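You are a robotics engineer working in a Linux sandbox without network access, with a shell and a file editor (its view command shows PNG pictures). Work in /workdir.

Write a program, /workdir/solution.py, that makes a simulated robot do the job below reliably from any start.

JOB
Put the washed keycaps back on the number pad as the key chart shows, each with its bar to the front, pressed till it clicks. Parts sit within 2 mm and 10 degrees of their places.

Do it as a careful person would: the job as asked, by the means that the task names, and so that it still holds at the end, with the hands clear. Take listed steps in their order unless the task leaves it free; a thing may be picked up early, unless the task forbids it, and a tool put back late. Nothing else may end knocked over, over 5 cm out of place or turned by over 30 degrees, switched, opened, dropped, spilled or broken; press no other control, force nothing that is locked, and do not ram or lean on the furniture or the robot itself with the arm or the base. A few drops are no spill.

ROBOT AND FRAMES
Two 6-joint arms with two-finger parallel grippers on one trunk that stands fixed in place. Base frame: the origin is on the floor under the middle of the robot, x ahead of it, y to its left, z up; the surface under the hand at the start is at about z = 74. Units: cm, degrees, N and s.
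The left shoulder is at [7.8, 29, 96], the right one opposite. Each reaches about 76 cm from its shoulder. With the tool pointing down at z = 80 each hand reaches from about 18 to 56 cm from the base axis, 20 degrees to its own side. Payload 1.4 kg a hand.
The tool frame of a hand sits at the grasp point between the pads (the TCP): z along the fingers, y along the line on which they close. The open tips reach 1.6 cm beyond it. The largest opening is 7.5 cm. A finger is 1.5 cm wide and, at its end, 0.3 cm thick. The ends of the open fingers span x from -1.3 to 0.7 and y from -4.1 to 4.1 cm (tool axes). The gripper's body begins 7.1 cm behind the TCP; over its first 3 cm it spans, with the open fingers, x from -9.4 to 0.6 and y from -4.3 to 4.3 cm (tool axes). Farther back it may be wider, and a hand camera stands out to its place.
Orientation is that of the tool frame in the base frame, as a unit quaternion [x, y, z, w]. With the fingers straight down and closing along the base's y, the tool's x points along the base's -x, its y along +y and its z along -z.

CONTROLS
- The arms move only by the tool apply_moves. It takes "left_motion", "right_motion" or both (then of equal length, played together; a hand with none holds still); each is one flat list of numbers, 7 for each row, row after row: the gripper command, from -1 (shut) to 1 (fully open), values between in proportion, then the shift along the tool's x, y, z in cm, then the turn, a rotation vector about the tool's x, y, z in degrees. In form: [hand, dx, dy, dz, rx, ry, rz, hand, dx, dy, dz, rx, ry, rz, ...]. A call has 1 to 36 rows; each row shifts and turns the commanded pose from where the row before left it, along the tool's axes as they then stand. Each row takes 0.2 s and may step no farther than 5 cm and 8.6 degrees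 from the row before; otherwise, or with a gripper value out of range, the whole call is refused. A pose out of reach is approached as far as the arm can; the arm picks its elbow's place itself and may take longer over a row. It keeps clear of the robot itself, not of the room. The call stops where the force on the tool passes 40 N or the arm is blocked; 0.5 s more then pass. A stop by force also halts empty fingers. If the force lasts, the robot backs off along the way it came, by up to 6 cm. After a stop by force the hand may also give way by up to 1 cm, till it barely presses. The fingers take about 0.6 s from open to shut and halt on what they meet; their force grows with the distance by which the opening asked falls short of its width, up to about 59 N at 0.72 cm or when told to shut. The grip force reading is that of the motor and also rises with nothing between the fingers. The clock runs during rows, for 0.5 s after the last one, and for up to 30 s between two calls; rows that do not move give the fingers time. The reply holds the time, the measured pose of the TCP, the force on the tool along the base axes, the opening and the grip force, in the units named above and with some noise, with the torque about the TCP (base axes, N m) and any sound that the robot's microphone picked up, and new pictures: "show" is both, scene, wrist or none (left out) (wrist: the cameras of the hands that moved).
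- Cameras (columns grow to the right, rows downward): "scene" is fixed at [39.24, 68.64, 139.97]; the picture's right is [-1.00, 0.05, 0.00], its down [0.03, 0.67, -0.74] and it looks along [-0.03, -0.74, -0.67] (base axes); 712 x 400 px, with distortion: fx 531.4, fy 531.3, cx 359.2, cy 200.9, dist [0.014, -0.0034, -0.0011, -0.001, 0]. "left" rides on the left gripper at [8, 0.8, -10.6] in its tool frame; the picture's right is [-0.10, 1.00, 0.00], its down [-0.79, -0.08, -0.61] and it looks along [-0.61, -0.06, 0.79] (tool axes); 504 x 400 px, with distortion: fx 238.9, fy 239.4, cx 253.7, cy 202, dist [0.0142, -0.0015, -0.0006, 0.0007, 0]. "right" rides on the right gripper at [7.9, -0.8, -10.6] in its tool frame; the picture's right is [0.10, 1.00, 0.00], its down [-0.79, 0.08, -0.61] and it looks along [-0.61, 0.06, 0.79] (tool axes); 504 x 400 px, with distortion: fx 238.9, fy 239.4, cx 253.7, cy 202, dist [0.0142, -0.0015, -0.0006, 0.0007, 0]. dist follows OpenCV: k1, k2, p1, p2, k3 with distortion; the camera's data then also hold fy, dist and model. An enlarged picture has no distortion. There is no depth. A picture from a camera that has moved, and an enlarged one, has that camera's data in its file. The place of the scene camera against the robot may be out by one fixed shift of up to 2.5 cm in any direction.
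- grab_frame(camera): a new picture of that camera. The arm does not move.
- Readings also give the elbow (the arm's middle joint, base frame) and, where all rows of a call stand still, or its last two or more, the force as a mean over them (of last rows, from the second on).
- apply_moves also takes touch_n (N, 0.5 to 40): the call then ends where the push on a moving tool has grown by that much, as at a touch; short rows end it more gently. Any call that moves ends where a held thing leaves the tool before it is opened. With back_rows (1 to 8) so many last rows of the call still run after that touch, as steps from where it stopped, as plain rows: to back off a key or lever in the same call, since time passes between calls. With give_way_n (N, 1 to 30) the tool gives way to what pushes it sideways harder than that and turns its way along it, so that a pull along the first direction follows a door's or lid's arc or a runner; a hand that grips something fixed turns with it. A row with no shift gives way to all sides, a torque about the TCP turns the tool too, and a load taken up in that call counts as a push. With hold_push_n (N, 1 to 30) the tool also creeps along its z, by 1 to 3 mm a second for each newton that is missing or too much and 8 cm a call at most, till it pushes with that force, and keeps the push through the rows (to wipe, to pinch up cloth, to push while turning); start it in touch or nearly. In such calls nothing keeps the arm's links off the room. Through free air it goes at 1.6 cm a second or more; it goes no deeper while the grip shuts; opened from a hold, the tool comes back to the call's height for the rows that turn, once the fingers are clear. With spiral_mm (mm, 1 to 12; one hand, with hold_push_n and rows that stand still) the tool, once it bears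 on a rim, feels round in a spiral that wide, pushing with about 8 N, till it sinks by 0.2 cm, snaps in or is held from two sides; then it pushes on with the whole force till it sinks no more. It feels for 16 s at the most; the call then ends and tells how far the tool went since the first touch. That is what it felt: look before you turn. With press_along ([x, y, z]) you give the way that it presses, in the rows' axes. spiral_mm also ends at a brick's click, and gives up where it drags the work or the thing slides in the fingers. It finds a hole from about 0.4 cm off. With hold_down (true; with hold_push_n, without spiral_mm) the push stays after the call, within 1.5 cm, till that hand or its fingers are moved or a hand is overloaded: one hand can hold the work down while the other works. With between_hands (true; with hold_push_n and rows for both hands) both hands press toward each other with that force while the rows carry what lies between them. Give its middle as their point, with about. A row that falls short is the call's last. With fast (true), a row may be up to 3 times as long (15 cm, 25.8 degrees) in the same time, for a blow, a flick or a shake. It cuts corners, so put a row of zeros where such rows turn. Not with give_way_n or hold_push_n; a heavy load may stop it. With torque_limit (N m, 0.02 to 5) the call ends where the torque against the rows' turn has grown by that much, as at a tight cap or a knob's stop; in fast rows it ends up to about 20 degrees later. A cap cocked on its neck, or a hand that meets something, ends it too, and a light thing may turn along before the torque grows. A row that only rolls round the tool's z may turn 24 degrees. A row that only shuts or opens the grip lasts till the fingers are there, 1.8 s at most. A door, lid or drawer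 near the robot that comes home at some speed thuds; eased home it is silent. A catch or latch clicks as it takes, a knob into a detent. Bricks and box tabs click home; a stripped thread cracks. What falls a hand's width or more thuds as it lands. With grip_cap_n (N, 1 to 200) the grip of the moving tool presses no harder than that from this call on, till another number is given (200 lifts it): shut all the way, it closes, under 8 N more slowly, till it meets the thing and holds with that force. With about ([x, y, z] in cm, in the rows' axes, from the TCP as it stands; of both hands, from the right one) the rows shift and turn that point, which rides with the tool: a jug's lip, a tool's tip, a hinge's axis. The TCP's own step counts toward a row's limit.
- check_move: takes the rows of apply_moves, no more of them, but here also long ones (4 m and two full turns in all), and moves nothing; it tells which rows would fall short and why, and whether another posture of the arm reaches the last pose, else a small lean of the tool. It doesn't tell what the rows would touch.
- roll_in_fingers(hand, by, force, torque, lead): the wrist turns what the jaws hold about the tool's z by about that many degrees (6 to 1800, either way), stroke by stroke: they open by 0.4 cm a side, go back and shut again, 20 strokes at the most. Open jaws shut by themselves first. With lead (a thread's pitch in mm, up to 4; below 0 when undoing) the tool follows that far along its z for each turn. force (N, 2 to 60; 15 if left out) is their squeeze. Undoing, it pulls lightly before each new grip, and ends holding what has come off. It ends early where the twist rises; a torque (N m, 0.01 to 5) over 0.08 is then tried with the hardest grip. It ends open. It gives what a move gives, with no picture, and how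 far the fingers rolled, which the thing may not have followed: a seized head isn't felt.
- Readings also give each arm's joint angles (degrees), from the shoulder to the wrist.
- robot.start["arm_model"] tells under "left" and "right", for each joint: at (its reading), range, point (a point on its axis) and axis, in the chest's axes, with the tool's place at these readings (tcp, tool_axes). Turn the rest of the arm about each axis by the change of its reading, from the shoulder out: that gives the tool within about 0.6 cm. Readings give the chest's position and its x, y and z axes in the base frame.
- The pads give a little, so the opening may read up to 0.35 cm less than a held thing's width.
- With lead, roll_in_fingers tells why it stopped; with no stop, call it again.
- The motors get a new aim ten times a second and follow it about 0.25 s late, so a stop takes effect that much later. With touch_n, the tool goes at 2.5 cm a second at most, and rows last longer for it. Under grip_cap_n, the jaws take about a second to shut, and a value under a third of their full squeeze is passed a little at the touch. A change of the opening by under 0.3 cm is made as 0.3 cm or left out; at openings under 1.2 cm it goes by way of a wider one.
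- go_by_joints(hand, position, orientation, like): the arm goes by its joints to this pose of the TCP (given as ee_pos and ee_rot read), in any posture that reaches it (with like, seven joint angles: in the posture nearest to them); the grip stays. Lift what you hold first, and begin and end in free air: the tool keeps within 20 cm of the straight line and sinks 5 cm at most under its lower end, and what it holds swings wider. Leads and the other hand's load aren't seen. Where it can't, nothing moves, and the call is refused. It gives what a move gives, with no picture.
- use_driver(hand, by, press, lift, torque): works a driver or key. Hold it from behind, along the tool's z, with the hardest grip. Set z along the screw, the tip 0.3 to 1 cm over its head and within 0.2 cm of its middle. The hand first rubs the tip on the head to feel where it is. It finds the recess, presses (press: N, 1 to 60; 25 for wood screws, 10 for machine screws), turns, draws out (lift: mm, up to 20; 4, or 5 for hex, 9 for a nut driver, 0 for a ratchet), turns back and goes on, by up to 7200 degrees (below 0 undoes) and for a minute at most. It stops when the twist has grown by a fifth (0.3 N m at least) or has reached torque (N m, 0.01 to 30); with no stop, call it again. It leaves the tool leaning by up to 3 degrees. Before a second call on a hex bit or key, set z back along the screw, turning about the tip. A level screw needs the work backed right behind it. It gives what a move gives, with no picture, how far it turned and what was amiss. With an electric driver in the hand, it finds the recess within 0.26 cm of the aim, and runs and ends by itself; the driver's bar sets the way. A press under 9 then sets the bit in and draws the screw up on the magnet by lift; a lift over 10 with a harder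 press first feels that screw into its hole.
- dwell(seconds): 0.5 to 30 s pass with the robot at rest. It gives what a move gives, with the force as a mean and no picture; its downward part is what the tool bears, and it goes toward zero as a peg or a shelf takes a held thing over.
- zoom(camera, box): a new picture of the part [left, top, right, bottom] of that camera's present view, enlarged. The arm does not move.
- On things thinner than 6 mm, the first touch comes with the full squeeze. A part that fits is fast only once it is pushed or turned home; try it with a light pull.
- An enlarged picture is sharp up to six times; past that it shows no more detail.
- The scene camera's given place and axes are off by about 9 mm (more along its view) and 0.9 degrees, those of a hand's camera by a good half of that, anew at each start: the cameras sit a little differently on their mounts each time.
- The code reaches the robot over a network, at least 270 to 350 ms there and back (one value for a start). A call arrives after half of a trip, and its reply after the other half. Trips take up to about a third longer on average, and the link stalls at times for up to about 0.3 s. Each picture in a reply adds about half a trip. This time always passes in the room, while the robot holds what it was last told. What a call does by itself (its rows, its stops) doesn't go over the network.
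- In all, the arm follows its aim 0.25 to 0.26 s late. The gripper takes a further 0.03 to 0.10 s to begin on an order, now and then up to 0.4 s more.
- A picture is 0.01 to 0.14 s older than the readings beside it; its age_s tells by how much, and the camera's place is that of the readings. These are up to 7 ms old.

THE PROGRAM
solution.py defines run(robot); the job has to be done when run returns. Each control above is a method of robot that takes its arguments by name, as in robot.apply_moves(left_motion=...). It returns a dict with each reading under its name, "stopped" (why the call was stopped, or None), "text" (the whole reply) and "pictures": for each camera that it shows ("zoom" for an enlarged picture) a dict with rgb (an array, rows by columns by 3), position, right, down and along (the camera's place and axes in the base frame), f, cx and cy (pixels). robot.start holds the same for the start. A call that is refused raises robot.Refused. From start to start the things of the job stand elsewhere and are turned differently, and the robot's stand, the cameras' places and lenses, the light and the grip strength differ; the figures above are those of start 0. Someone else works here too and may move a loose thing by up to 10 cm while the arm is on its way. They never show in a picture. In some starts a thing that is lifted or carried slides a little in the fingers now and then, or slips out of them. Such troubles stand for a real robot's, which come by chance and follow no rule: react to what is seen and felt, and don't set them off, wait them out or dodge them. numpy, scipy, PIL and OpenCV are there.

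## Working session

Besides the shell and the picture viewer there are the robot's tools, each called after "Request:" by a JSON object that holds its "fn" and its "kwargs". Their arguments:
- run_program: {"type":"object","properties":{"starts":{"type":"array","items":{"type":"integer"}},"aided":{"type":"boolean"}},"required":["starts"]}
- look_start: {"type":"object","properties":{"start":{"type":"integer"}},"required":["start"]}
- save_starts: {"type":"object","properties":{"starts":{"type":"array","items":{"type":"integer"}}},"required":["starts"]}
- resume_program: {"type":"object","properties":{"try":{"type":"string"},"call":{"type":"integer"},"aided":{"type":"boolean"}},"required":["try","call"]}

Start 0 reads:
clock: 0.0
left_ee_pos: [30.02, 14.37, 101.03]
left_ee_rot: [0.003, 1.0, -0.01, 0.002]
left_force: [-0.6, -0.1, -0.2]
left_torque: [-0.02, 0.0, -0.03]
left_opening: 7.5
left_grasp_force: 0.0
left_joint angles: [28.4, 11.1, 0.0, 85.5, 82.6, 89.2, 28.0]
left_elbow: [12.22, 26.59, 121.91]
right_ee_pos: [31.75, -10.68, 95.95]
right_ee_rot: [-0.002, 1.0, 0.002, 0.007]
right_force: [-0.1, -0.3, -0.8]
right_torque: [-0.02, 0.0, -0.01]
right_opening: 7.5
right_grasp_force: 0.0
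right_joint angles: [32.8, 18.4, 0.0, 87.7, 73.1, 90.2, 32.6]
right_elbow: [14.71, -24.41, 121.09]
chest position: [-0.01, -0.0, 95.98]
chest axes: [[1.0, -0.0004, 0.0], [0.0004, 1.0, 0.0], [0.0, 0.0, 1.0]]
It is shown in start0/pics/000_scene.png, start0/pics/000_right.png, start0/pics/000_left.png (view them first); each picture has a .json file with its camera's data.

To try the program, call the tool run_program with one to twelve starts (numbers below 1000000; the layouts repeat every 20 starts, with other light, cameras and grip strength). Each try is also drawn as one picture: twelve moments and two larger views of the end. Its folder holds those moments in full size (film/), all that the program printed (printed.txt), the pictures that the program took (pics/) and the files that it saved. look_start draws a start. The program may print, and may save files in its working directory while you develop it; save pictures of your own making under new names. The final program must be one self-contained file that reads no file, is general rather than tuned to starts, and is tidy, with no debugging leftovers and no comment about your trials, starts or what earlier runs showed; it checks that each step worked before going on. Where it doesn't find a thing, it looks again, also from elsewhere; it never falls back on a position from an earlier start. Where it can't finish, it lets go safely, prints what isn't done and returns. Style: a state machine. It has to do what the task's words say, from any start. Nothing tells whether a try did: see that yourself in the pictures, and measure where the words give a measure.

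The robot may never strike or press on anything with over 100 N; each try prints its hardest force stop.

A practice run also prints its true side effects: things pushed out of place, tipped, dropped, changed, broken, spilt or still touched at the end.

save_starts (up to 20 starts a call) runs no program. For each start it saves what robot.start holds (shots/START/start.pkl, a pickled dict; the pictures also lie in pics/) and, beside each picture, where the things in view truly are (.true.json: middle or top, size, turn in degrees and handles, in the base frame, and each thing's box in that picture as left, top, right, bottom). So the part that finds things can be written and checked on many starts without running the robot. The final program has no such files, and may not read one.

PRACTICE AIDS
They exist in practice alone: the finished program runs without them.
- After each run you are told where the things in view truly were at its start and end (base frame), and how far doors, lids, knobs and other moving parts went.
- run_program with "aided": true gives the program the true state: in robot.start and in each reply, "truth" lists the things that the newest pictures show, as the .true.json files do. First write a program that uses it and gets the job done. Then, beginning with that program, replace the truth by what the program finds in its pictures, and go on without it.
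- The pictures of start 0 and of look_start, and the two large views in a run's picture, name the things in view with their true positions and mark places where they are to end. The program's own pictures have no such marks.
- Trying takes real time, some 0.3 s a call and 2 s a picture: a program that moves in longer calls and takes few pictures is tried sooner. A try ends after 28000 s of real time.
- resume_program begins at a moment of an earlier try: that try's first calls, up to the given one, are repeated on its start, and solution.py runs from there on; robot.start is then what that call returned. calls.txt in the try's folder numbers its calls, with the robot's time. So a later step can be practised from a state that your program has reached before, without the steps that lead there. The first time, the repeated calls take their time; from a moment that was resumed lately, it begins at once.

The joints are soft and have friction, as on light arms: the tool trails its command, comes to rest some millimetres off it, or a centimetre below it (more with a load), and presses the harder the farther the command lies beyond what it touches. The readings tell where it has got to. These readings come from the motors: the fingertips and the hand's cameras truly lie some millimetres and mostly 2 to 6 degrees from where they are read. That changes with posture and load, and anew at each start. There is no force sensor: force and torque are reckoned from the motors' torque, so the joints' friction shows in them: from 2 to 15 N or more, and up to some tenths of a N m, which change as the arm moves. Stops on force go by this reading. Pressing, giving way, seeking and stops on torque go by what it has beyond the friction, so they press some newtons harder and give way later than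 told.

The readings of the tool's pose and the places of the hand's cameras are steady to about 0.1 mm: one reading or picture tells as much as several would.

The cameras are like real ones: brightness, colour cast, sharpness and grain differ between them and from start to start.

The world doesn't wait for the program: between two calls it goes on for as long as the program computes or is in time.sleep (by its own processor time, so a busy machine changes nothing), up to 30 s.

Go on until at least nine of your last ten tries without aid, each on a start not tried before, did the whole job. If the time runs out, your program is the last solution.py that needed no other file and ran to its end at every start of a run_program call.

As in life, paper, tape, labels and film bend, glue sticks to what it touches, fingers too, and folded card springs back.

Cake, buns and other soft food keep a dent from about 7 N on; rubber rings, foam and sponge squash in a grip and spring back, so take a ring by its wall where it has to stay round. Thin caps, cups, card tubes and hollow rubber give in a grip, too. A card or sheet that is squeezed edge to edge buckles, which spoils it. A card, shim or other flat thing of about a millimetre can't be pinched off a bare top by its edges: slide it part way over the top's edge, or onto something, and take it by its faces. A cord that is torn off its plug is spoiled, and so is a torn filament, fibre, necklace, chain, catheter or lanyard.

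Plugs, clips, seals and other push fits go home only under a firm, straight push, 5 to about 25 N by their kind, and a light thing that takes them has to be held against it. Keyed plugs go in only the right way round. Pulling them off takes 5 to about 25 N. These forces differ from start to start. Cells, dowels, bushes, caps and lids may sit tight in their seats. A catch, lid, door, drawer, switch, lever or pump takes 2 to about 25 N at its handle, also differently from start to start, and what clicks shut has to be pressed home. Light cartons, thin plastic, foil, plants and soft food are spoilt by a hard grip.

```bash
cd /workdir && ls -laR . | head -50 && cat start0/pics/*.json; nproc; free -g; python3 -c "import numpy, scipy, cv2, PIL; print(numpy.__version__, scipy.__version__, cv2.__version__, PIL.__version__)"; python3 --version; pip list 2>/dev/null
```

```text
.:
total 16
drwxr-xr-x  4 agent agent 4096 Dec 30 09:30 .
drwxr-xr-x 22 root  root  4096 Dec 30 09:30 ..
drwxr-xr-x  2 agent agent 4096 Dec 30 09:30 pics
drwxr-xr-x  3 agent agent 4096 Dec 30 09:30 start0

./pics:
total 8
drwxr-xr-x 2 agent agent 4096 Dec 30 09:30 .
drwxr-xr-x 4 agent agent 4096 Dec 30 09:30 ..

./start0:
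total 12
drwxr-xr-x 3 agent agent 4096 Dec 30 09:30 .
drwxr-xr-x 4 agent agent 4096 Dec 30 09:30 ..
drwxr-xr-x 2 agent agent 4096 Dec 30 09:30 pics

./start0/pics:
total 888
drwxr-xr-x 2 agent agent   4096 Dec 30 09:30 .
drwxr-xr-x 3 agent agent   4096 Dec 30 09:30 ..
-rw-r--r-- 1 agent agent    275 Jan  1  1970 000_left.json
-rw-r--r-- 1 agent agent 239376 Jan  1  1970 000_left.png
-rw-r--r-- 1 agent agent    272 Jan  1  1970 000_right.json
-rw-r--r-- 1 agent agent 259184 Jan  1  1970 000_right.png
-rw-r--r-- 1 agent agent    273 Jan  1  1970 000_scene.json
-rw-r--r-- 1 agent agent 382142 Jan  1  1970 000_scene.png
{"position": [21.97, 15.49, 111.61], "right": [0.1051, 0.9943, -0.018], "down": [0.7836, -0.0717, 0.6171], "along": [0.6123, -0.079, -0.7867], "f": 238.9, "cx": 253.7, "cy": 202.0, "fy": 239.4, "dist": [0.0142, -0.0015, -0.0006, 0.0007, 0], "model": "radial", "age_s": 0.104}{"position": [23.62, -11.55, 106.52], "right": [-0.1, 0.995, 0.0032], "down": [0.7791, 0.0762, 0.6222], "along": [0.6189, 0.0647, -0.7828], "f": 238.9, "cx": 253.7, "cy": 202.0, "fy": 239.4, "dist": [0.0142, -0.0015, -0.0006, 0.0007, 0], "model": "radial", "age_s": 0.123}{"position": [39.24, 68.64, 139.97], "right": [-0.9989, 0.0462, 0.0], "down": [0.031, 0.6714, -0.7405], "along": [-0.0342, -0.7397, -0.6721], "f": 531.4, "cx": 359.2, "cy": 200.9, "fy": 531.3, "dist": [0.014, -0.0034, -0.0011, -0.001, 0], "model": "radial", "age_s": 0.113}2
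               total        used        free      shared  buff/cache   available
Mem:               3           0           3           0           0           3
Swap:              0           0           0
2.3.5 1.16.1 4.12.0 12.3.0
Python 3.13.15
```

View /workdir/start0/pics/000_scene.png

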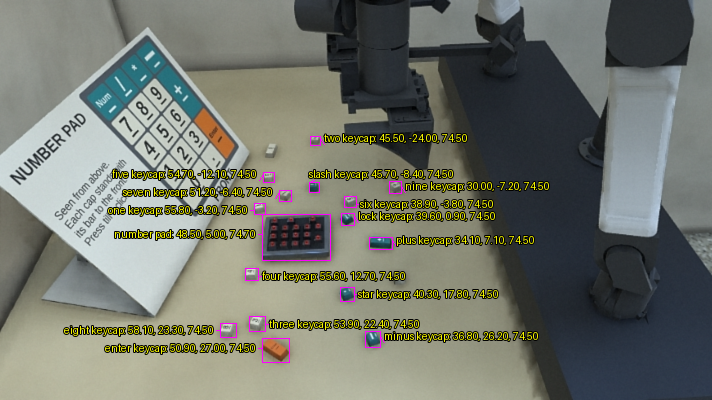

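View /workdir/start0/pics/000_right.png

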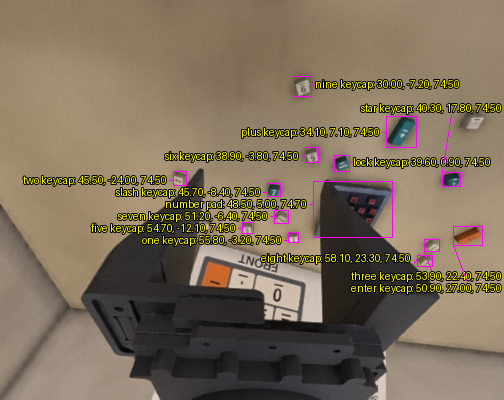

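View /workdir/start0/pics/000_left.png

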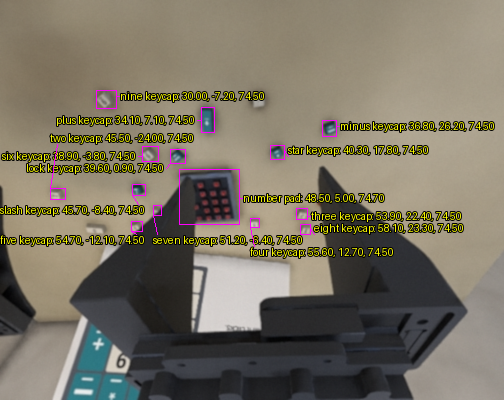

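Request:
{"fn": "save_starts", "kwargs": {"starts": [0,1,2,3,4,5,6,7,8,9,10,11,12,13,14,15,16,17,18,19]}}

```text
shots/0: start.pkl, pics/000_scene.true.json, pics/000_right.true.json, pics/000_left.true.json
shots/1: start.pkl, pics/000_scene.true.json, pics/000_right.true.json, pics/000_left.true.json
shots/2: start.pkl, pics/000_scene.true.json, pics/000_right.true.json, pics/000_left.true.json
shots/3: start.pkl, pics/000_scene.true.json, pics/000_right.true.json, pics/000_left.true.json
shots/4: start.pkl, pics/000_scene.true.json, pics/000_right.true.json, pics/000_left.true.json
shots/5: start.pkl, pics/000_scene.true.json, pics/000_right.true.json, pics/000_left.true.json
shots/6: start.pkl, pics/000_scene.true.json, pics/000_right.true.json, pics/000_left.true.json
shots/7: start.pkl, pics/000_scene.true.json, pics/000_right.true.json, pics/000_left.true.json
shots/8: start.pkl, pics/000_scene.true.json, pics/000_right.true.json, pics/000_left.true.json
shots/9: start.pkl, pics/000_scene.true.json, pics/000_right.true.json, pics/000_left.true.json
shots/10: start.pkl, pics/000_scene.true.json, pics/000_right.true.json, pics/000_left.true.json
shots/11: start.pkl, pics/000_scene.true.json, pics/000_right.true.json, pics/000_left.true.json
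shots/12: start.pkl, pics/000_scene.true.json, pics/000_right.true.json, pics/000_left.true.json
shots/13: start.pkl, pics/000_scene.true.json, pics/000_right.true.json, pics/000_left.true.json
shots/14: start.pkl, pics/000_scene.true.json, pics/000_right.true.json, pics/000_left.true.json
shots/15: start.pkl, pics/000_scene.true.json, pics/000_right.true.json, pics/000_left.true.json
shots/16: start.pkl, pics/000_scene.true.json, pics/000_right.true.json, pics/000_left.true.json
shots/17: start.pkl, pics/000_scene.true.json, pics/000_right.true.json, pics/000_left.true.json
shots/18: start.pkl, pics/000_scene.true.json, pics/000_right.true.json, pics/000_left.true.json
shots/19: start.pkl, pics/000_scene.true.json, pics/000_right.true.json, pics/000_left.true.json
```

```bash
cd /workdir && ls -R shots | head -40; cat shots/0/pics/*scene*.true.json
```

```text
shots:
0
1
10
11
12
13
14
15
16
17
18
19
2
3
4
5
6
7
8
9

shots/0:
pics
start.pkl

shots/0/pics:
000_left.json
000_left.png
000_left.true.json
000_right.json
000_right.png
000_right.true.json
000_scene.json
000_scene.png
000_scene.true.json

shots/1:
pics
start.pkl
{"time_s": 0.0, "things": [{"name": "number pad", "centre": [48.5, 5.0, 74.7], "size": [9.4, 11.3, 1.5], "yaw": -90.0, "tilt": 0, "foot_top_z": [74.0, 75.5], "box": [262, 214, 330, 260]}, {"name": "lock keycap", "centre": [39.6, 0.9, 74.5], "size": [1.8, 1.8, 1.1], "yaw": -57.0, "tilt": 0, "foot_top_z": [74.0, 75.1], "box": [341, 213, 354, 225]}, {"name": "slash keycap", "centre": [45.7, -8.4, 74.5], "size": [1.8, 1.8, 1.1], "yaw": -91.0, "tilt": 0, "foot_top_z": [74.0, 75.1], "box": [309, 182, 319, 192]}, {"name": "star keycap", "centre": [40.3, 17.8, 74.5], "size": [1.8, 1.8, 1.1], "yaw": -68.0, "tilt": 0, "foot_top_z": [74.0, 75.1], "box": [340, 287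, 354, 301]}, {"name": "minus keycap", "centre": [36.8, 26.2, 74.5], "size": [1.8, 1.8, 1.1], "yaw": -72.0, "tilt": 0, "foot_top_z": [74.0, 75.1], "box": [365, 331, 380, 347]}, {"name": "seven keycap", "centre": [51.2, -6.4, 74.5], "size": [1.8, 1.8, 1.1], "yaw": -27.0, "tilt": 0, "foot_top_z": [74.0, 75.1], "box": [279, 190, 291, 201]}, {"name": "eight keycap", "centre": [58.1, 23.3, 74.5], "size": [1.8, 1.8, 1.1], "yaw": -100.0, "tilt": 0, "foot_top_z": [74.0, 75.1], "box": [220, 323, 236, 337]}, {"name": "nine keycap", "centre": [30.0, -7.2, 74.5], "size": [1.8, 1.8, 1.1], "yaw": -62.0, "tilt": 0, "foot_top_z": [74.0, 75.1], "box": [389, 181, 401, 193]}, {"name": "plus keycap", "centre": [34.1, 7.1, 74.5], "size": [1.8, 3.7, 1.1], "yaw": -98.0, "tilt": 0, "foot_top_z": [74.0, 75.1], "box": [369, 237, 392, 249]}, {"name": "four keycap", "centre": [55.6, 12.7, 74.5], "size": [1.8, 1.8, 1.1], "yaw": -93.0, "tilt": 0, "foot_top_z": [74.0, 75.1], "box": [245, 268, 258, 280]}, {"name": "five keycap", "centre": [54.7, -12.1, 74.5], "size": [1.8, 1.8, 1.1], "yaw": -80.0, "tilt": 0, "foot_top_z": [74.0, 75.1], "box": [263, 172, 274, 182]}, {"name": "six keycap", "centre": [38.9, -3.8, 74.5], "size": [1.8, 1.8, 1.1], "yaw": -64.0, "tilt": 0, "foot_top_z": [74.0, 75.1], "box": [344, 196, 356, 207]}, {"name": "one keycap", "centre": [55.8, -3.2, 74.5], "size": [1.8, 1.8, 1.1], "yaw": -73.0, "tilt": 0, "foot_top_z": [74.0, 75.1], "box": [254, 203, 265, 214]}, {"name": "two keycap", "centre": [45.5, -24.0, 74.5], "size": [1.8, 1.8, 1.1], "yaw": -11.0, "tilt": 0, "foot_top_z": [74.0, 75.1], "box": [310, 136, 320, 145]}, {"name": "three keycap", "centre": [53.9, 22.4, 74.5], "size": [1.8, 1.8, 1.1], "yaw": -109.0, "tilt": 0, "foot_top_z": [74.0, 75.1], "box": [249, 316, 265, 331]}, {"name":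 "enter keycap", "centre": [50.9, 27.0, 74.5], "size": [1.8, 3.7, 1.1], "yaw": -128.0, "tilt": 0, "foot_top_z": [74.0, 75.1], "box": [262, 338, 289, 362]}]}
```

```bash
cd /workdir && cat > /tmp/a.py <<'E'
import json,pickle,glob,numpy as np
np.set_printoptions(precision=2,suppress=True,linewidth=200)
for s in range(20):
    T={}
    for c in ['scene','left','right']:
        for t in json.load(open(f'shots/{s}/pics/000_{c}.true.json'))['things']:
            T[t['name']]=t
    st=pickle.load(open(f'shots/{s}/start.pkl','rb'))
    print(s,len(T),'L',st['left_ee_pos'],'R',st['right_ee_pos'],st['pictures']['scene']['position'])
    for k,t in T.items():
        if 'keycap' not in k: print('   ',k,t['centre'],t['size'],t['yaw'],t['tilt'])
    print('   ',' '.join(f"{k.split()[0]}({t['centre'][0]:.0f},{t['centre'][1]:.0f},{t['yaw']:.0f},{t['tilt']})" for k,t in T.items() if 'keycap' in k))
st=pickle.load(open(f'shots/0/start.pkl','rb'))
for k,v in st.items():
    if k!='pictures': print(k,v)
print({k:(v if k!='rgb' else v.shape) for k,v in st['pictures']['left'].items()})
E
python3 /tmp/a.py
```

```text
0 16 L [30.02, 14.37, 101.03] R [31.75, -10.68, 95.95] [ 39.24  68.64 139.97]
    number pad [48.5, 5.0, 74.7] [9.4, 11.3, 1.5] -90.0 0
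    lock(40,1,-57,0) slash(46,-8,-91,0) star(40,18,-68,0) minus(37,26,-72,0) seven(51,-6,-27,0) eight(58,23,-100,0) nine(30,-7,-62,0) plus(34,7,-98,0) four(56,13,-93,0) five(55,-12,-80,0) six(39,-4,-64,0) one(56,-3,-73,0) two(46,-24,-11,0) three(54,22,-109,0) enter(51,27,-128,0)
1 16 L [37.24, 26.31, 95.81] R [28.41, -42.76, 95.8] [ 19.39  74.08 134.37]
    number pad [48.5, 10.0, 74.7] [9.4, 11.3, 1.5] -90.0 0
    lock(57,4,-104,0) slash(34,-13,-100,0) star(47,22,-109,0) minus(30,21,-114,0) seven(40,-2,-104,0) eight(49,28,-136,0) nine(32,-4,-86,0) plus(40,18,-79,0) four(62,22,-89,0) five(55,-7,-13,0) six(62,-8,-86,0) one(45,2,-93,0) two(47,-15,-111,0) three(52,37,27,0) enter(49,33,-84,0)
2 16 L [31.5, 11.11, 95.95] R [34.91, -18.32, 95.86] [ 11.32 -10.24 166.73]
    number pad [48.5, 0.0, 74.7] [9.4, 11.3, 1.5] -90.0 0
    lock(49,-10,-113,0) slash(39,-13,-57,0) star(45,13,-126,0) minus(44,29,-117,0) seven(35,-9,-105,0) eight(54,18,175,0) nine(34,-16,-131,0) plus(37,-0,-134,0) four(44,8,143,0) five(43,-9,-122,0) six(48,-16,-87,0) one(54,-12,-93,0) two(49,-25,-65,0) three(59,28,-83,0) enter(48,23,-101,0)
3 16 L [30.74, 13.15, 98.91] R [34.57, -18.94, 96.01] [ 11.32  71.23 113.95]
    number pad [49.1, -2.7, 74.7] [9.4, 11.3, 1.5] -171.0 0
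    lock(52,-13,-93,0) slash(34,-22,-39,0) star(48,10,95,0) minus(50,25,-66,0) seven(40,-6,-97,0) eight(44,22,-158,0) nine(47,-12,-108,0) plus(31,-0,-82,0) four(54,11,-118,0) five(61,-5,-86,0) six(45,-17,-62,0) one(57,-12,-80,0) two(47,-28,-97,0) three(54,19,86,0) enter(39,7,-121,0)
4 16 L [29.29, 26.6, 103.08] R [29.98, -39.61, 98.79] [ 20.39  75.78 142.38]
    number pad [48.5, 15.0, 74.7] [9.4, 11.3, 1.5] -90.0 0
    lock(38,9,-52,0) slash(30,-6,-78,0) star(42,28,-43,0) minus(54,44,-65,0) seven(36,3,-114,0) eight(56,23,-95,0) nine(40,-3,-83,0) plus(32,22,-126,0) four(49,32,-98,0) five(44,7,-85,0) six(48,1,-40,0) one(50,7,-90,0) two(54,-5,-104,0) three(55,36,-53,0) enter(49,36,3,0)
5 16 L [29.14, 26.69, 95.87] R [29.64, -40.45, 95.51] [  7.74  85.29 111.78]
    number pad [48.8, 13.6, 74.7] [9.4, 11.3, 1.5] 95.0 0
    lock(59,13,153,0) slash(45,-14,-86,0) star(52,27,-118,0) minus(39,38,-71,0) seven(42,1,-141,0) eight(43,39,-55,0) nine(38,-5,-86,0) plus(35,23,-120,0) four(58,22,-108,0) five(57,-2,-68,0) six(49,0,57,0) one(56,4,-79,0) two(42,-3,-86,0) three(50,32,-137,0) enter(44,26,-70,0)
6 16 L [33.49, 21.25, 99.1] R [29.46, -40.67, 95.53] [ 19.89  70.98 144.78]
    number pad [53.5, 15.0, 74.7] [9.4, 11.3, 1.5] -90.0 0
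    lock(53,6,59,0) slash(47,-12,-45,0) star(62,21,-139,0) minus(37,30,-99,0) seven(45,1,-174,0) eight(54,38,-27,0) nine(37,5,-92,0) plus(37,20,-86,0) four(64,26,-102,0) five(49,-6,-117,0) six(50,-0,-85,0) one(61,7,19,0) two(61,1,-125,0) three(70,35,-69,0) enter(50,26,-108,0)
7 16 L [35.77, 16.91, 96.06] R [31.01, -11.79, 95.96] [ -5.32  60.69 104.27]
    number pad [50.3, 4.2, 74.7] [9.4, 11.3, 1.5] 173.0 0
    lock(50,-7,-71,0) slash(32,-10,-104,0) star(61,5,107,0) minus(52,21,-104,0) seven(37,-7,-142,0) eight(58,13,-115,0) nine(36,-3,-99,0) plus(38,7,-118,0) four(58,18,-99,0) five(54,-11,-88,0) six(58,-12,-85,0) one(62,-2,-108,0) two(39,-16,-137,0) three(60,23,-105,0) enter(40,13,-102,0)
8 16 L [27.46, 44.22, 100.85] R [28.4, -17.62, 99.44] [ 29.83  90.32 104.32]
    number pad [48.5, 0.0, 74.7] [9.4, 11.3, 1.5] -90.0 0
    lock(62,-2,-87,0) slash(34,-13,-19,0) star(40,-2,-95,0) minus(32,15,-79,0) seven(33,-4,-93,0) eight(44,12,-79,0) nine(45,-18,171,0) plus(36,5,-78,0) four(51,11,-109,0) five(59,-6,-100,0) six(61,-14,-71,0) one(52,-17,-34,0) two(48,-23,-84,0) three(51,15,-56,0) enter(51,20,30,0)
9 16 L [30.77, 13.16, 95.97] R [26.27, -45.92, 95.76] [  5.17  67.85 109.71]
    number pad [52.8, 4.1, 74.7] [9.4, 11.3, 1.5] 5.0 0
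    lock(67,-2,-87,0) slash(38,-18,52,0) star(41,9,-131,0) minus(40,20,-126,0) seven(43,-1,-91,0) eight(48,28,-96,0) nine(37,-7,-106,0) plus(36,8,-84,0) four(54,18,-117,0) five(61,-14,-101,0) six(46,-15,-12,0) one(60,-6,-139,0) two(53,-7,-106,0) three(50,32,-136,0) enter(48,13,-88,0)
10 16 L [25.73, 47.28, 98.41] R [35.44, -17.5, 95.94] [ 21.18  61.39 159.63]
    number pad [48.5, 5.0, 74.7] [9.4, 11.3, 1.5] -90.0 0
    lock(46,-6,-64,0) slash(43,-24,-82,0) star(50,15,-88,0) minus(36,28,-21,0) seven(42,-9,110,0) eight(49,20,-173,0) nine(31,-2,-61,0) plus(36,4,-86,0) four(58,21,-76,0) five(53,-16,-65,0) six(47,-12,-85,0) one(52,-11,-118,0) two(50,-18,-97,0) three(58,28,47,0) enter(49,27,-76,0)
11 16 L [22.7, 49.93, 101.36] R [26.95, -5.48, 99.26] [ 27.13  19.14 172.79]
    number pad [53.5, 15.0, 74.7] [9.4, 11.3, 1.5] -90.0 0
    lock(55,4,-58,0) slash(50,-6,-56,0) star(53,27,-98,0) minus(57,32,-79,0) seven(50,3,6,0) eight(65,22,-113,0) nine(40,2,60,0) plus(43,16,-91,0) four(63,28,-96,0) five(59,-6,-109,0) six(46,4,-83,0) one(56,-1,-167,0) two(64,-0,-134,0) three(64,40,31,0) enter(54,36,-71,0)
12 16 L [31.19, 24.13, 95.75] R [32.7, -7.81, 95.87] [ 10.41  80.31 108.73]
    number pad [48.5, 10.0, 74.7] [9.4, 11.3, 1.5] -90.0 0
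    lock(37,7,-83,0) slash(40,-10,-96,0) star(50,26,140,0) minus(44,38,136,0) seven(40,3,-79,0) eight(51,19,-46,0) nine(35,-1,-72,0) plus(43,20,-110,0) four(58,26,-104,0) five(51,-3,-100,0) six(53,-9,-45,0) one(43,-1,-77,0) two(48,-8,-66,0) three(54,30,-50,0) enter(35,21,-38,0)
13 16 L [30.64, 12.27, 95.83] R [30.56, -13.36, 97.97] [  4.21  66.15 104.24]
    number pad [48.5, 0.0, 74.7] [9.4, 11.3, 1.5] -90.0 0
    lock(36,-5,-94,0) slash(36,-20,-66,0) star(57,7,-86,0) minus(52,27,-82,0) seven(36,-13,29,0) eight(51,22,-76,0) nine(43,-16,-174,0) plus(38,-0,-128,0) four(48,18,-104,0) five(54,-18,-133,0) six(45,-9,-61,0) one(48,-15,-48,0) two(49,-19,-110,0) three(56,23,-78,0) enter(39,13,-158,0)
14 16 L [31.96, 9.63, 95.95] R [30.35, -13.73, 99.93] [  8.88  65.29 136.79]
    number pad [48.5, 0.0, 74.7] [9.4, 11.3, 1.5] -90.0 0
    lock(48,-14,-95,0) slash(35,-20,141,0) star(61,5,-97,0) minus(30,17,-84,0) seven(34,-1,-114,0) eight(60,17,-72,0) nine(38,-10,-105,0) plus(33,6,-100,0) four(47,9,-125,0) five(42,-10,-86,0) six(43,-15,-88,0) one(58,-11,168,0) two(48,-22,-116,0) three(51,27,-94,0) enter(45,14,-75,0)
15 16 L [28.94, 17.03, 99.59] R [27.12, -45.17, 100.57] [  9.73  74.05 105.41]
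    number pad [48.5, 5.0, 74.7] [9.4, 11.3, 1.5] -90.0 0
    lock(50,-6,-90,0) slash(42,-16,-85,0) star(37,14,107,0) minus(51,32,180,0) seven(39,1,-103,0) eight(47,24,-82,0) nine(30,-4,-119,0) plus(32,5,-84,0) four(50,14,-117,0) five(64,-5,-112,0) six(36,-9,-50,0) one(54,-6,-85,0) two(54,-19,-74,0) three(47,18,-118,0) enter(41,17,-130,0)
16 16 L [27.86, 43.77, 95.64] R [35.98, -23.36, 95.92] [ 25.41  35.5  172.98]
    number pad [48.5, -5.0, 74.7] [9.4, 11.3, 1.5] -90.0 0
    lock(38,-13,-89,0) slash(47,-32,-111,0) star(39,6,-85,0) minus(41,17,-101,0) seven(52,-17,98,0) eight(59,12,-101,0) nine(41,-25,-109,0) plus(34,4,-122,0) four(64,-6,-61,0) five(57,-24,-75,0) six(44,-18,-58,0) one(57,-19,-65,0) two(36,-22,-93,0) three(53,7,-93,0) enter(59,1,43,0)
17 16 L [31.25, 24.79, 95.9] R [29.48, -40.02, 95.7] [ 17.82  84.24 114.2 ]
    number pad [54.0, 16.0, 74.7] [9.4, 11.3, 1.5] -60.0 0
    lock(54,3,-93,0) slash(42,1,-48,0) star(55,28,-130,0) minus(59,44,-71,0) seven(49,3,-110,0) eight(69,29,-106,0) nine(36,4,115,0) plus(41,26,-105,0) four(60,29,-93,0) five(67,7,-98,0) six(42,6,-84,0) one(48,-1,-120,0) two(61,0,-130,0) three(64,40,-50,0) enter(50,28,-19,0)
18 16 L [34.13, 20.4, 98.52] R [26.99, -45.22, 95.78] [ 23.88  73.24 125.49]
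    number pad [53.9, 7.1, 74.7] [9.4, 11.3, 1.5] 174.0 0
    lock(43,-7,-115,0) slash(43,-15,-56,0) star(58,17,-135,0) minus(51,28,-129,0) seven(53,-6,112,0) eight(58,23,-98,0) nine(37,-7,-110,0) plus(38,5,-112,0) four(64,9,-15,0) five(48,-15,-113,0) six(55,-13,-97,0) one(62,-10,-102,0) two(45,-21,-1,0) three(58,32,-80,0) enter(44,18,-89,0)
19 16 L [22.86, 49.86, 99.32] R [28.89, -42.28, 100.1] [ 20.35   3.73 180.14]
    number pad [48.5, 10.0, 74.7] [9.4, 11.3, 1.5] -90.0 0
    lock(38,9,-112,0) slash(40,-17,-83,0) star(52,20,-77,0) minus(43,36,-91,0) seven(37,4,77,0) eight(48,33,-56,0) nine(45,-10,-87,0) plus(36,20,-121,0) four(58,13,-79,0) five(45,-14,-93,0) six(40,-8,-42,0) one(50,-8,180,0) two(57,-10,-133,0) three(53,31,-115,0) enter(43,22,-126,0)
stopped None
text clock: 0.0
left_ee_pos: [30.02, 14.37, 101.03]
left_ee_rot: [0.003, 1.0, -0.01, 0.002]
left_force: [-0.6, -0.1, -0.2]
left_torque: [-0.02, 0.0, -0.03]
left_opening: 7.5
left_grasp_force: 0.0
left_joint angles: [28.4, 11.1, 0.0, 85.5, 82.6, 89.2, 28.0]
left_elbow: [12.22, 26.59, 121.91]
right_ee_pos: [31.75, -10.68, 95.95]
right_ee_rot: [-0.002, 1.0, 0.002, 0.007]
right_force: [-0.1, -0.3, -0.8]
right_torque: [-0.02, 0.0, -0.01]
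right_opening: 7.5
right_grasp_force: 0.0
right_joint angles: [32.8, 18.4, 0.0, 87.7, 73.1, 90.2, 32.6]
right_elbow: [14.71, -24.41, 121.09]
chest position: [-0.01, -0.0, 95.98]
chest axes: [[1.0, -0.0004, 0.0], [0.0004, 1.0, 0.0], [0.0, 0.0, 1.0]]
clock 0.0
left_ee_pos [30.02, 14.37, 101.03]
left_ee_rot [0.003, 1.0, -0.01, 0.002]
left_force [-0.6, -0.1, -0.2]
left_torque [-0.02, 0.0, -0.03]
left_opening 7.5
left_grasp_force 0.0
left_joint angles [28.4, 11.1, 0.0, 85.5, 82.6, 89.2, 28.0]
left_elbow [12.22, 26.59, 121.91]
right_ee_pos [31.75, -10.68, 95.95]
right_ee_rot [-0.002, 1.0, 0.002, 0.007]
right_force [-0.1, -0.3, -0.8]
right_torque [-0.02, 0.0, -0.01]
right_opening 7.5
right_grasp_force 0.0
right_joint angles [32.8, 18.4, 0.0, 87.7, 73.1, 90.2, 32.6]
right_elbow [14.71, -24.41, 121.09]
chest position [-0.01, -0.0, 95.98]
chest axes [[1.0, -0.0004, 0.0], [0.0004, 1.0, 0.0], [0.0, 0.0, 1.0]]
arm_model {'left': {'at': [28.38, 11.07, 0.0, 85.48, 82.65, 89.16, 28.03], 'range': [[-148.0, 173.0], [-88.0, 118.0], [0.0, 0.0], [2.0, 175.0], [-88.0, 88.0], [2.0, 178.0], [-118.0, 118.0]], 'point': [[6.0, 30.0, -4.09], [7.76, 29.05, 0.0], [7.76, 29.05, 0.0], [12.22, 26.64, 25.91], [34.23, 14.74, 29.08], [37.8, 12.82, 21.73], [34.34, 14.63, 18.15]], 'axis': [[0.0, 0.0, -1.0], [0.4754, 0.8798, 0.0], [0.0, 0.0, 0.0], [0.4754, 0.8798, 0.0], [0.4754, 0.8798, 0.0], [0.8797, -0.4753, 0.0141], [-0.0054, 0.0196, 0.9998]], 'slides': [False, False, False, False, False, False, False], 'tcp': [30.01, 14.4, 5.03], 'tool_axes': [[-1.0, 0.0063, -0.0055], [0.0064, 0.9998, -0.0196], [0.0054, -0.0196, -0.9998]]}, 'right': {'at': [32.79, 18.36, 0.0, 87.75, 73.12, 90.23, 32.56], 'range': [[-148.0, 173.0], [-88.0, 118.0], [0.0, 0.0], [2.0, 175.0], [-88.0, 88.0], [2.0, 178.0], [-118.0, 118.0]], 'point':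 [[6.0, -30.0, -4.09], [7.68, -28.91, 0.0], [7.68, -28.91, 0.0], [14.67, -24.41, 25.06], [35.86, -10.76, 24.02], [39.26, -8.57, 16.68], [35.99, -10.7, 13.09]], 'axis': [[0.0, 0.0, 1.0], [-0.5415, 0.8407, 0.0], [0.0, 0.0, 0.0], [-0.5415, 0.8407, 0.0], [-0.5415, 0.8407, 0.0], [-0.8406, -0.5415, -0.0134], [0.0134, 0.0039, -0.9999]], 'slides': [False, False, False, False, False, False, False], 'tcp': [31.77, -10.66, -0.06], 'tool_axes': [[-0.9999, -0.0039, -0.0134], [-0.004, 1.0, 0.0039], [0.0134, 0.0039, -0.9999]]}}
{'position': array([ 21.97,  15.49, 111.61]), 'right': array([ 0.11,  0.99, -0.02]), 'down': array([ 0.78, -0.07,  0.62]), 'along': array([ 0.61, -0.08, -0.79]), 'f': 238.9, 'cx': 253.7, 'cy': 202.0, 'fy': 239.4, 'dist': array([ 0.01, -0.  , -0.  ,  0.  ,  0.  ]), 'model': 'radial', 'age_s': 0.104, 'rgb': (400, 504, 3)}
```

```bash
cd /workdir && mkdir -p v && cat > /tmp/b.py <<'E'
import pickle,numpy as np,cv2
ims=[pickle.load(open(f'shots/{s}/start.pkl','rb'))['pictures']['scene']['rgb'] for s in range(20)]
for k in range(2):
    sub=ims[k*10:k*10+10]+[ims[0]*0]*2
    M=np.vstack([np.hstack(sub[i*3:i*3+3]) for i in range(4)])
    cv2.imwrite(f'v/scenes{k}.png',M[...,::-1])
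E
python3 /tmp/b.py
```

```text
(no output)
```

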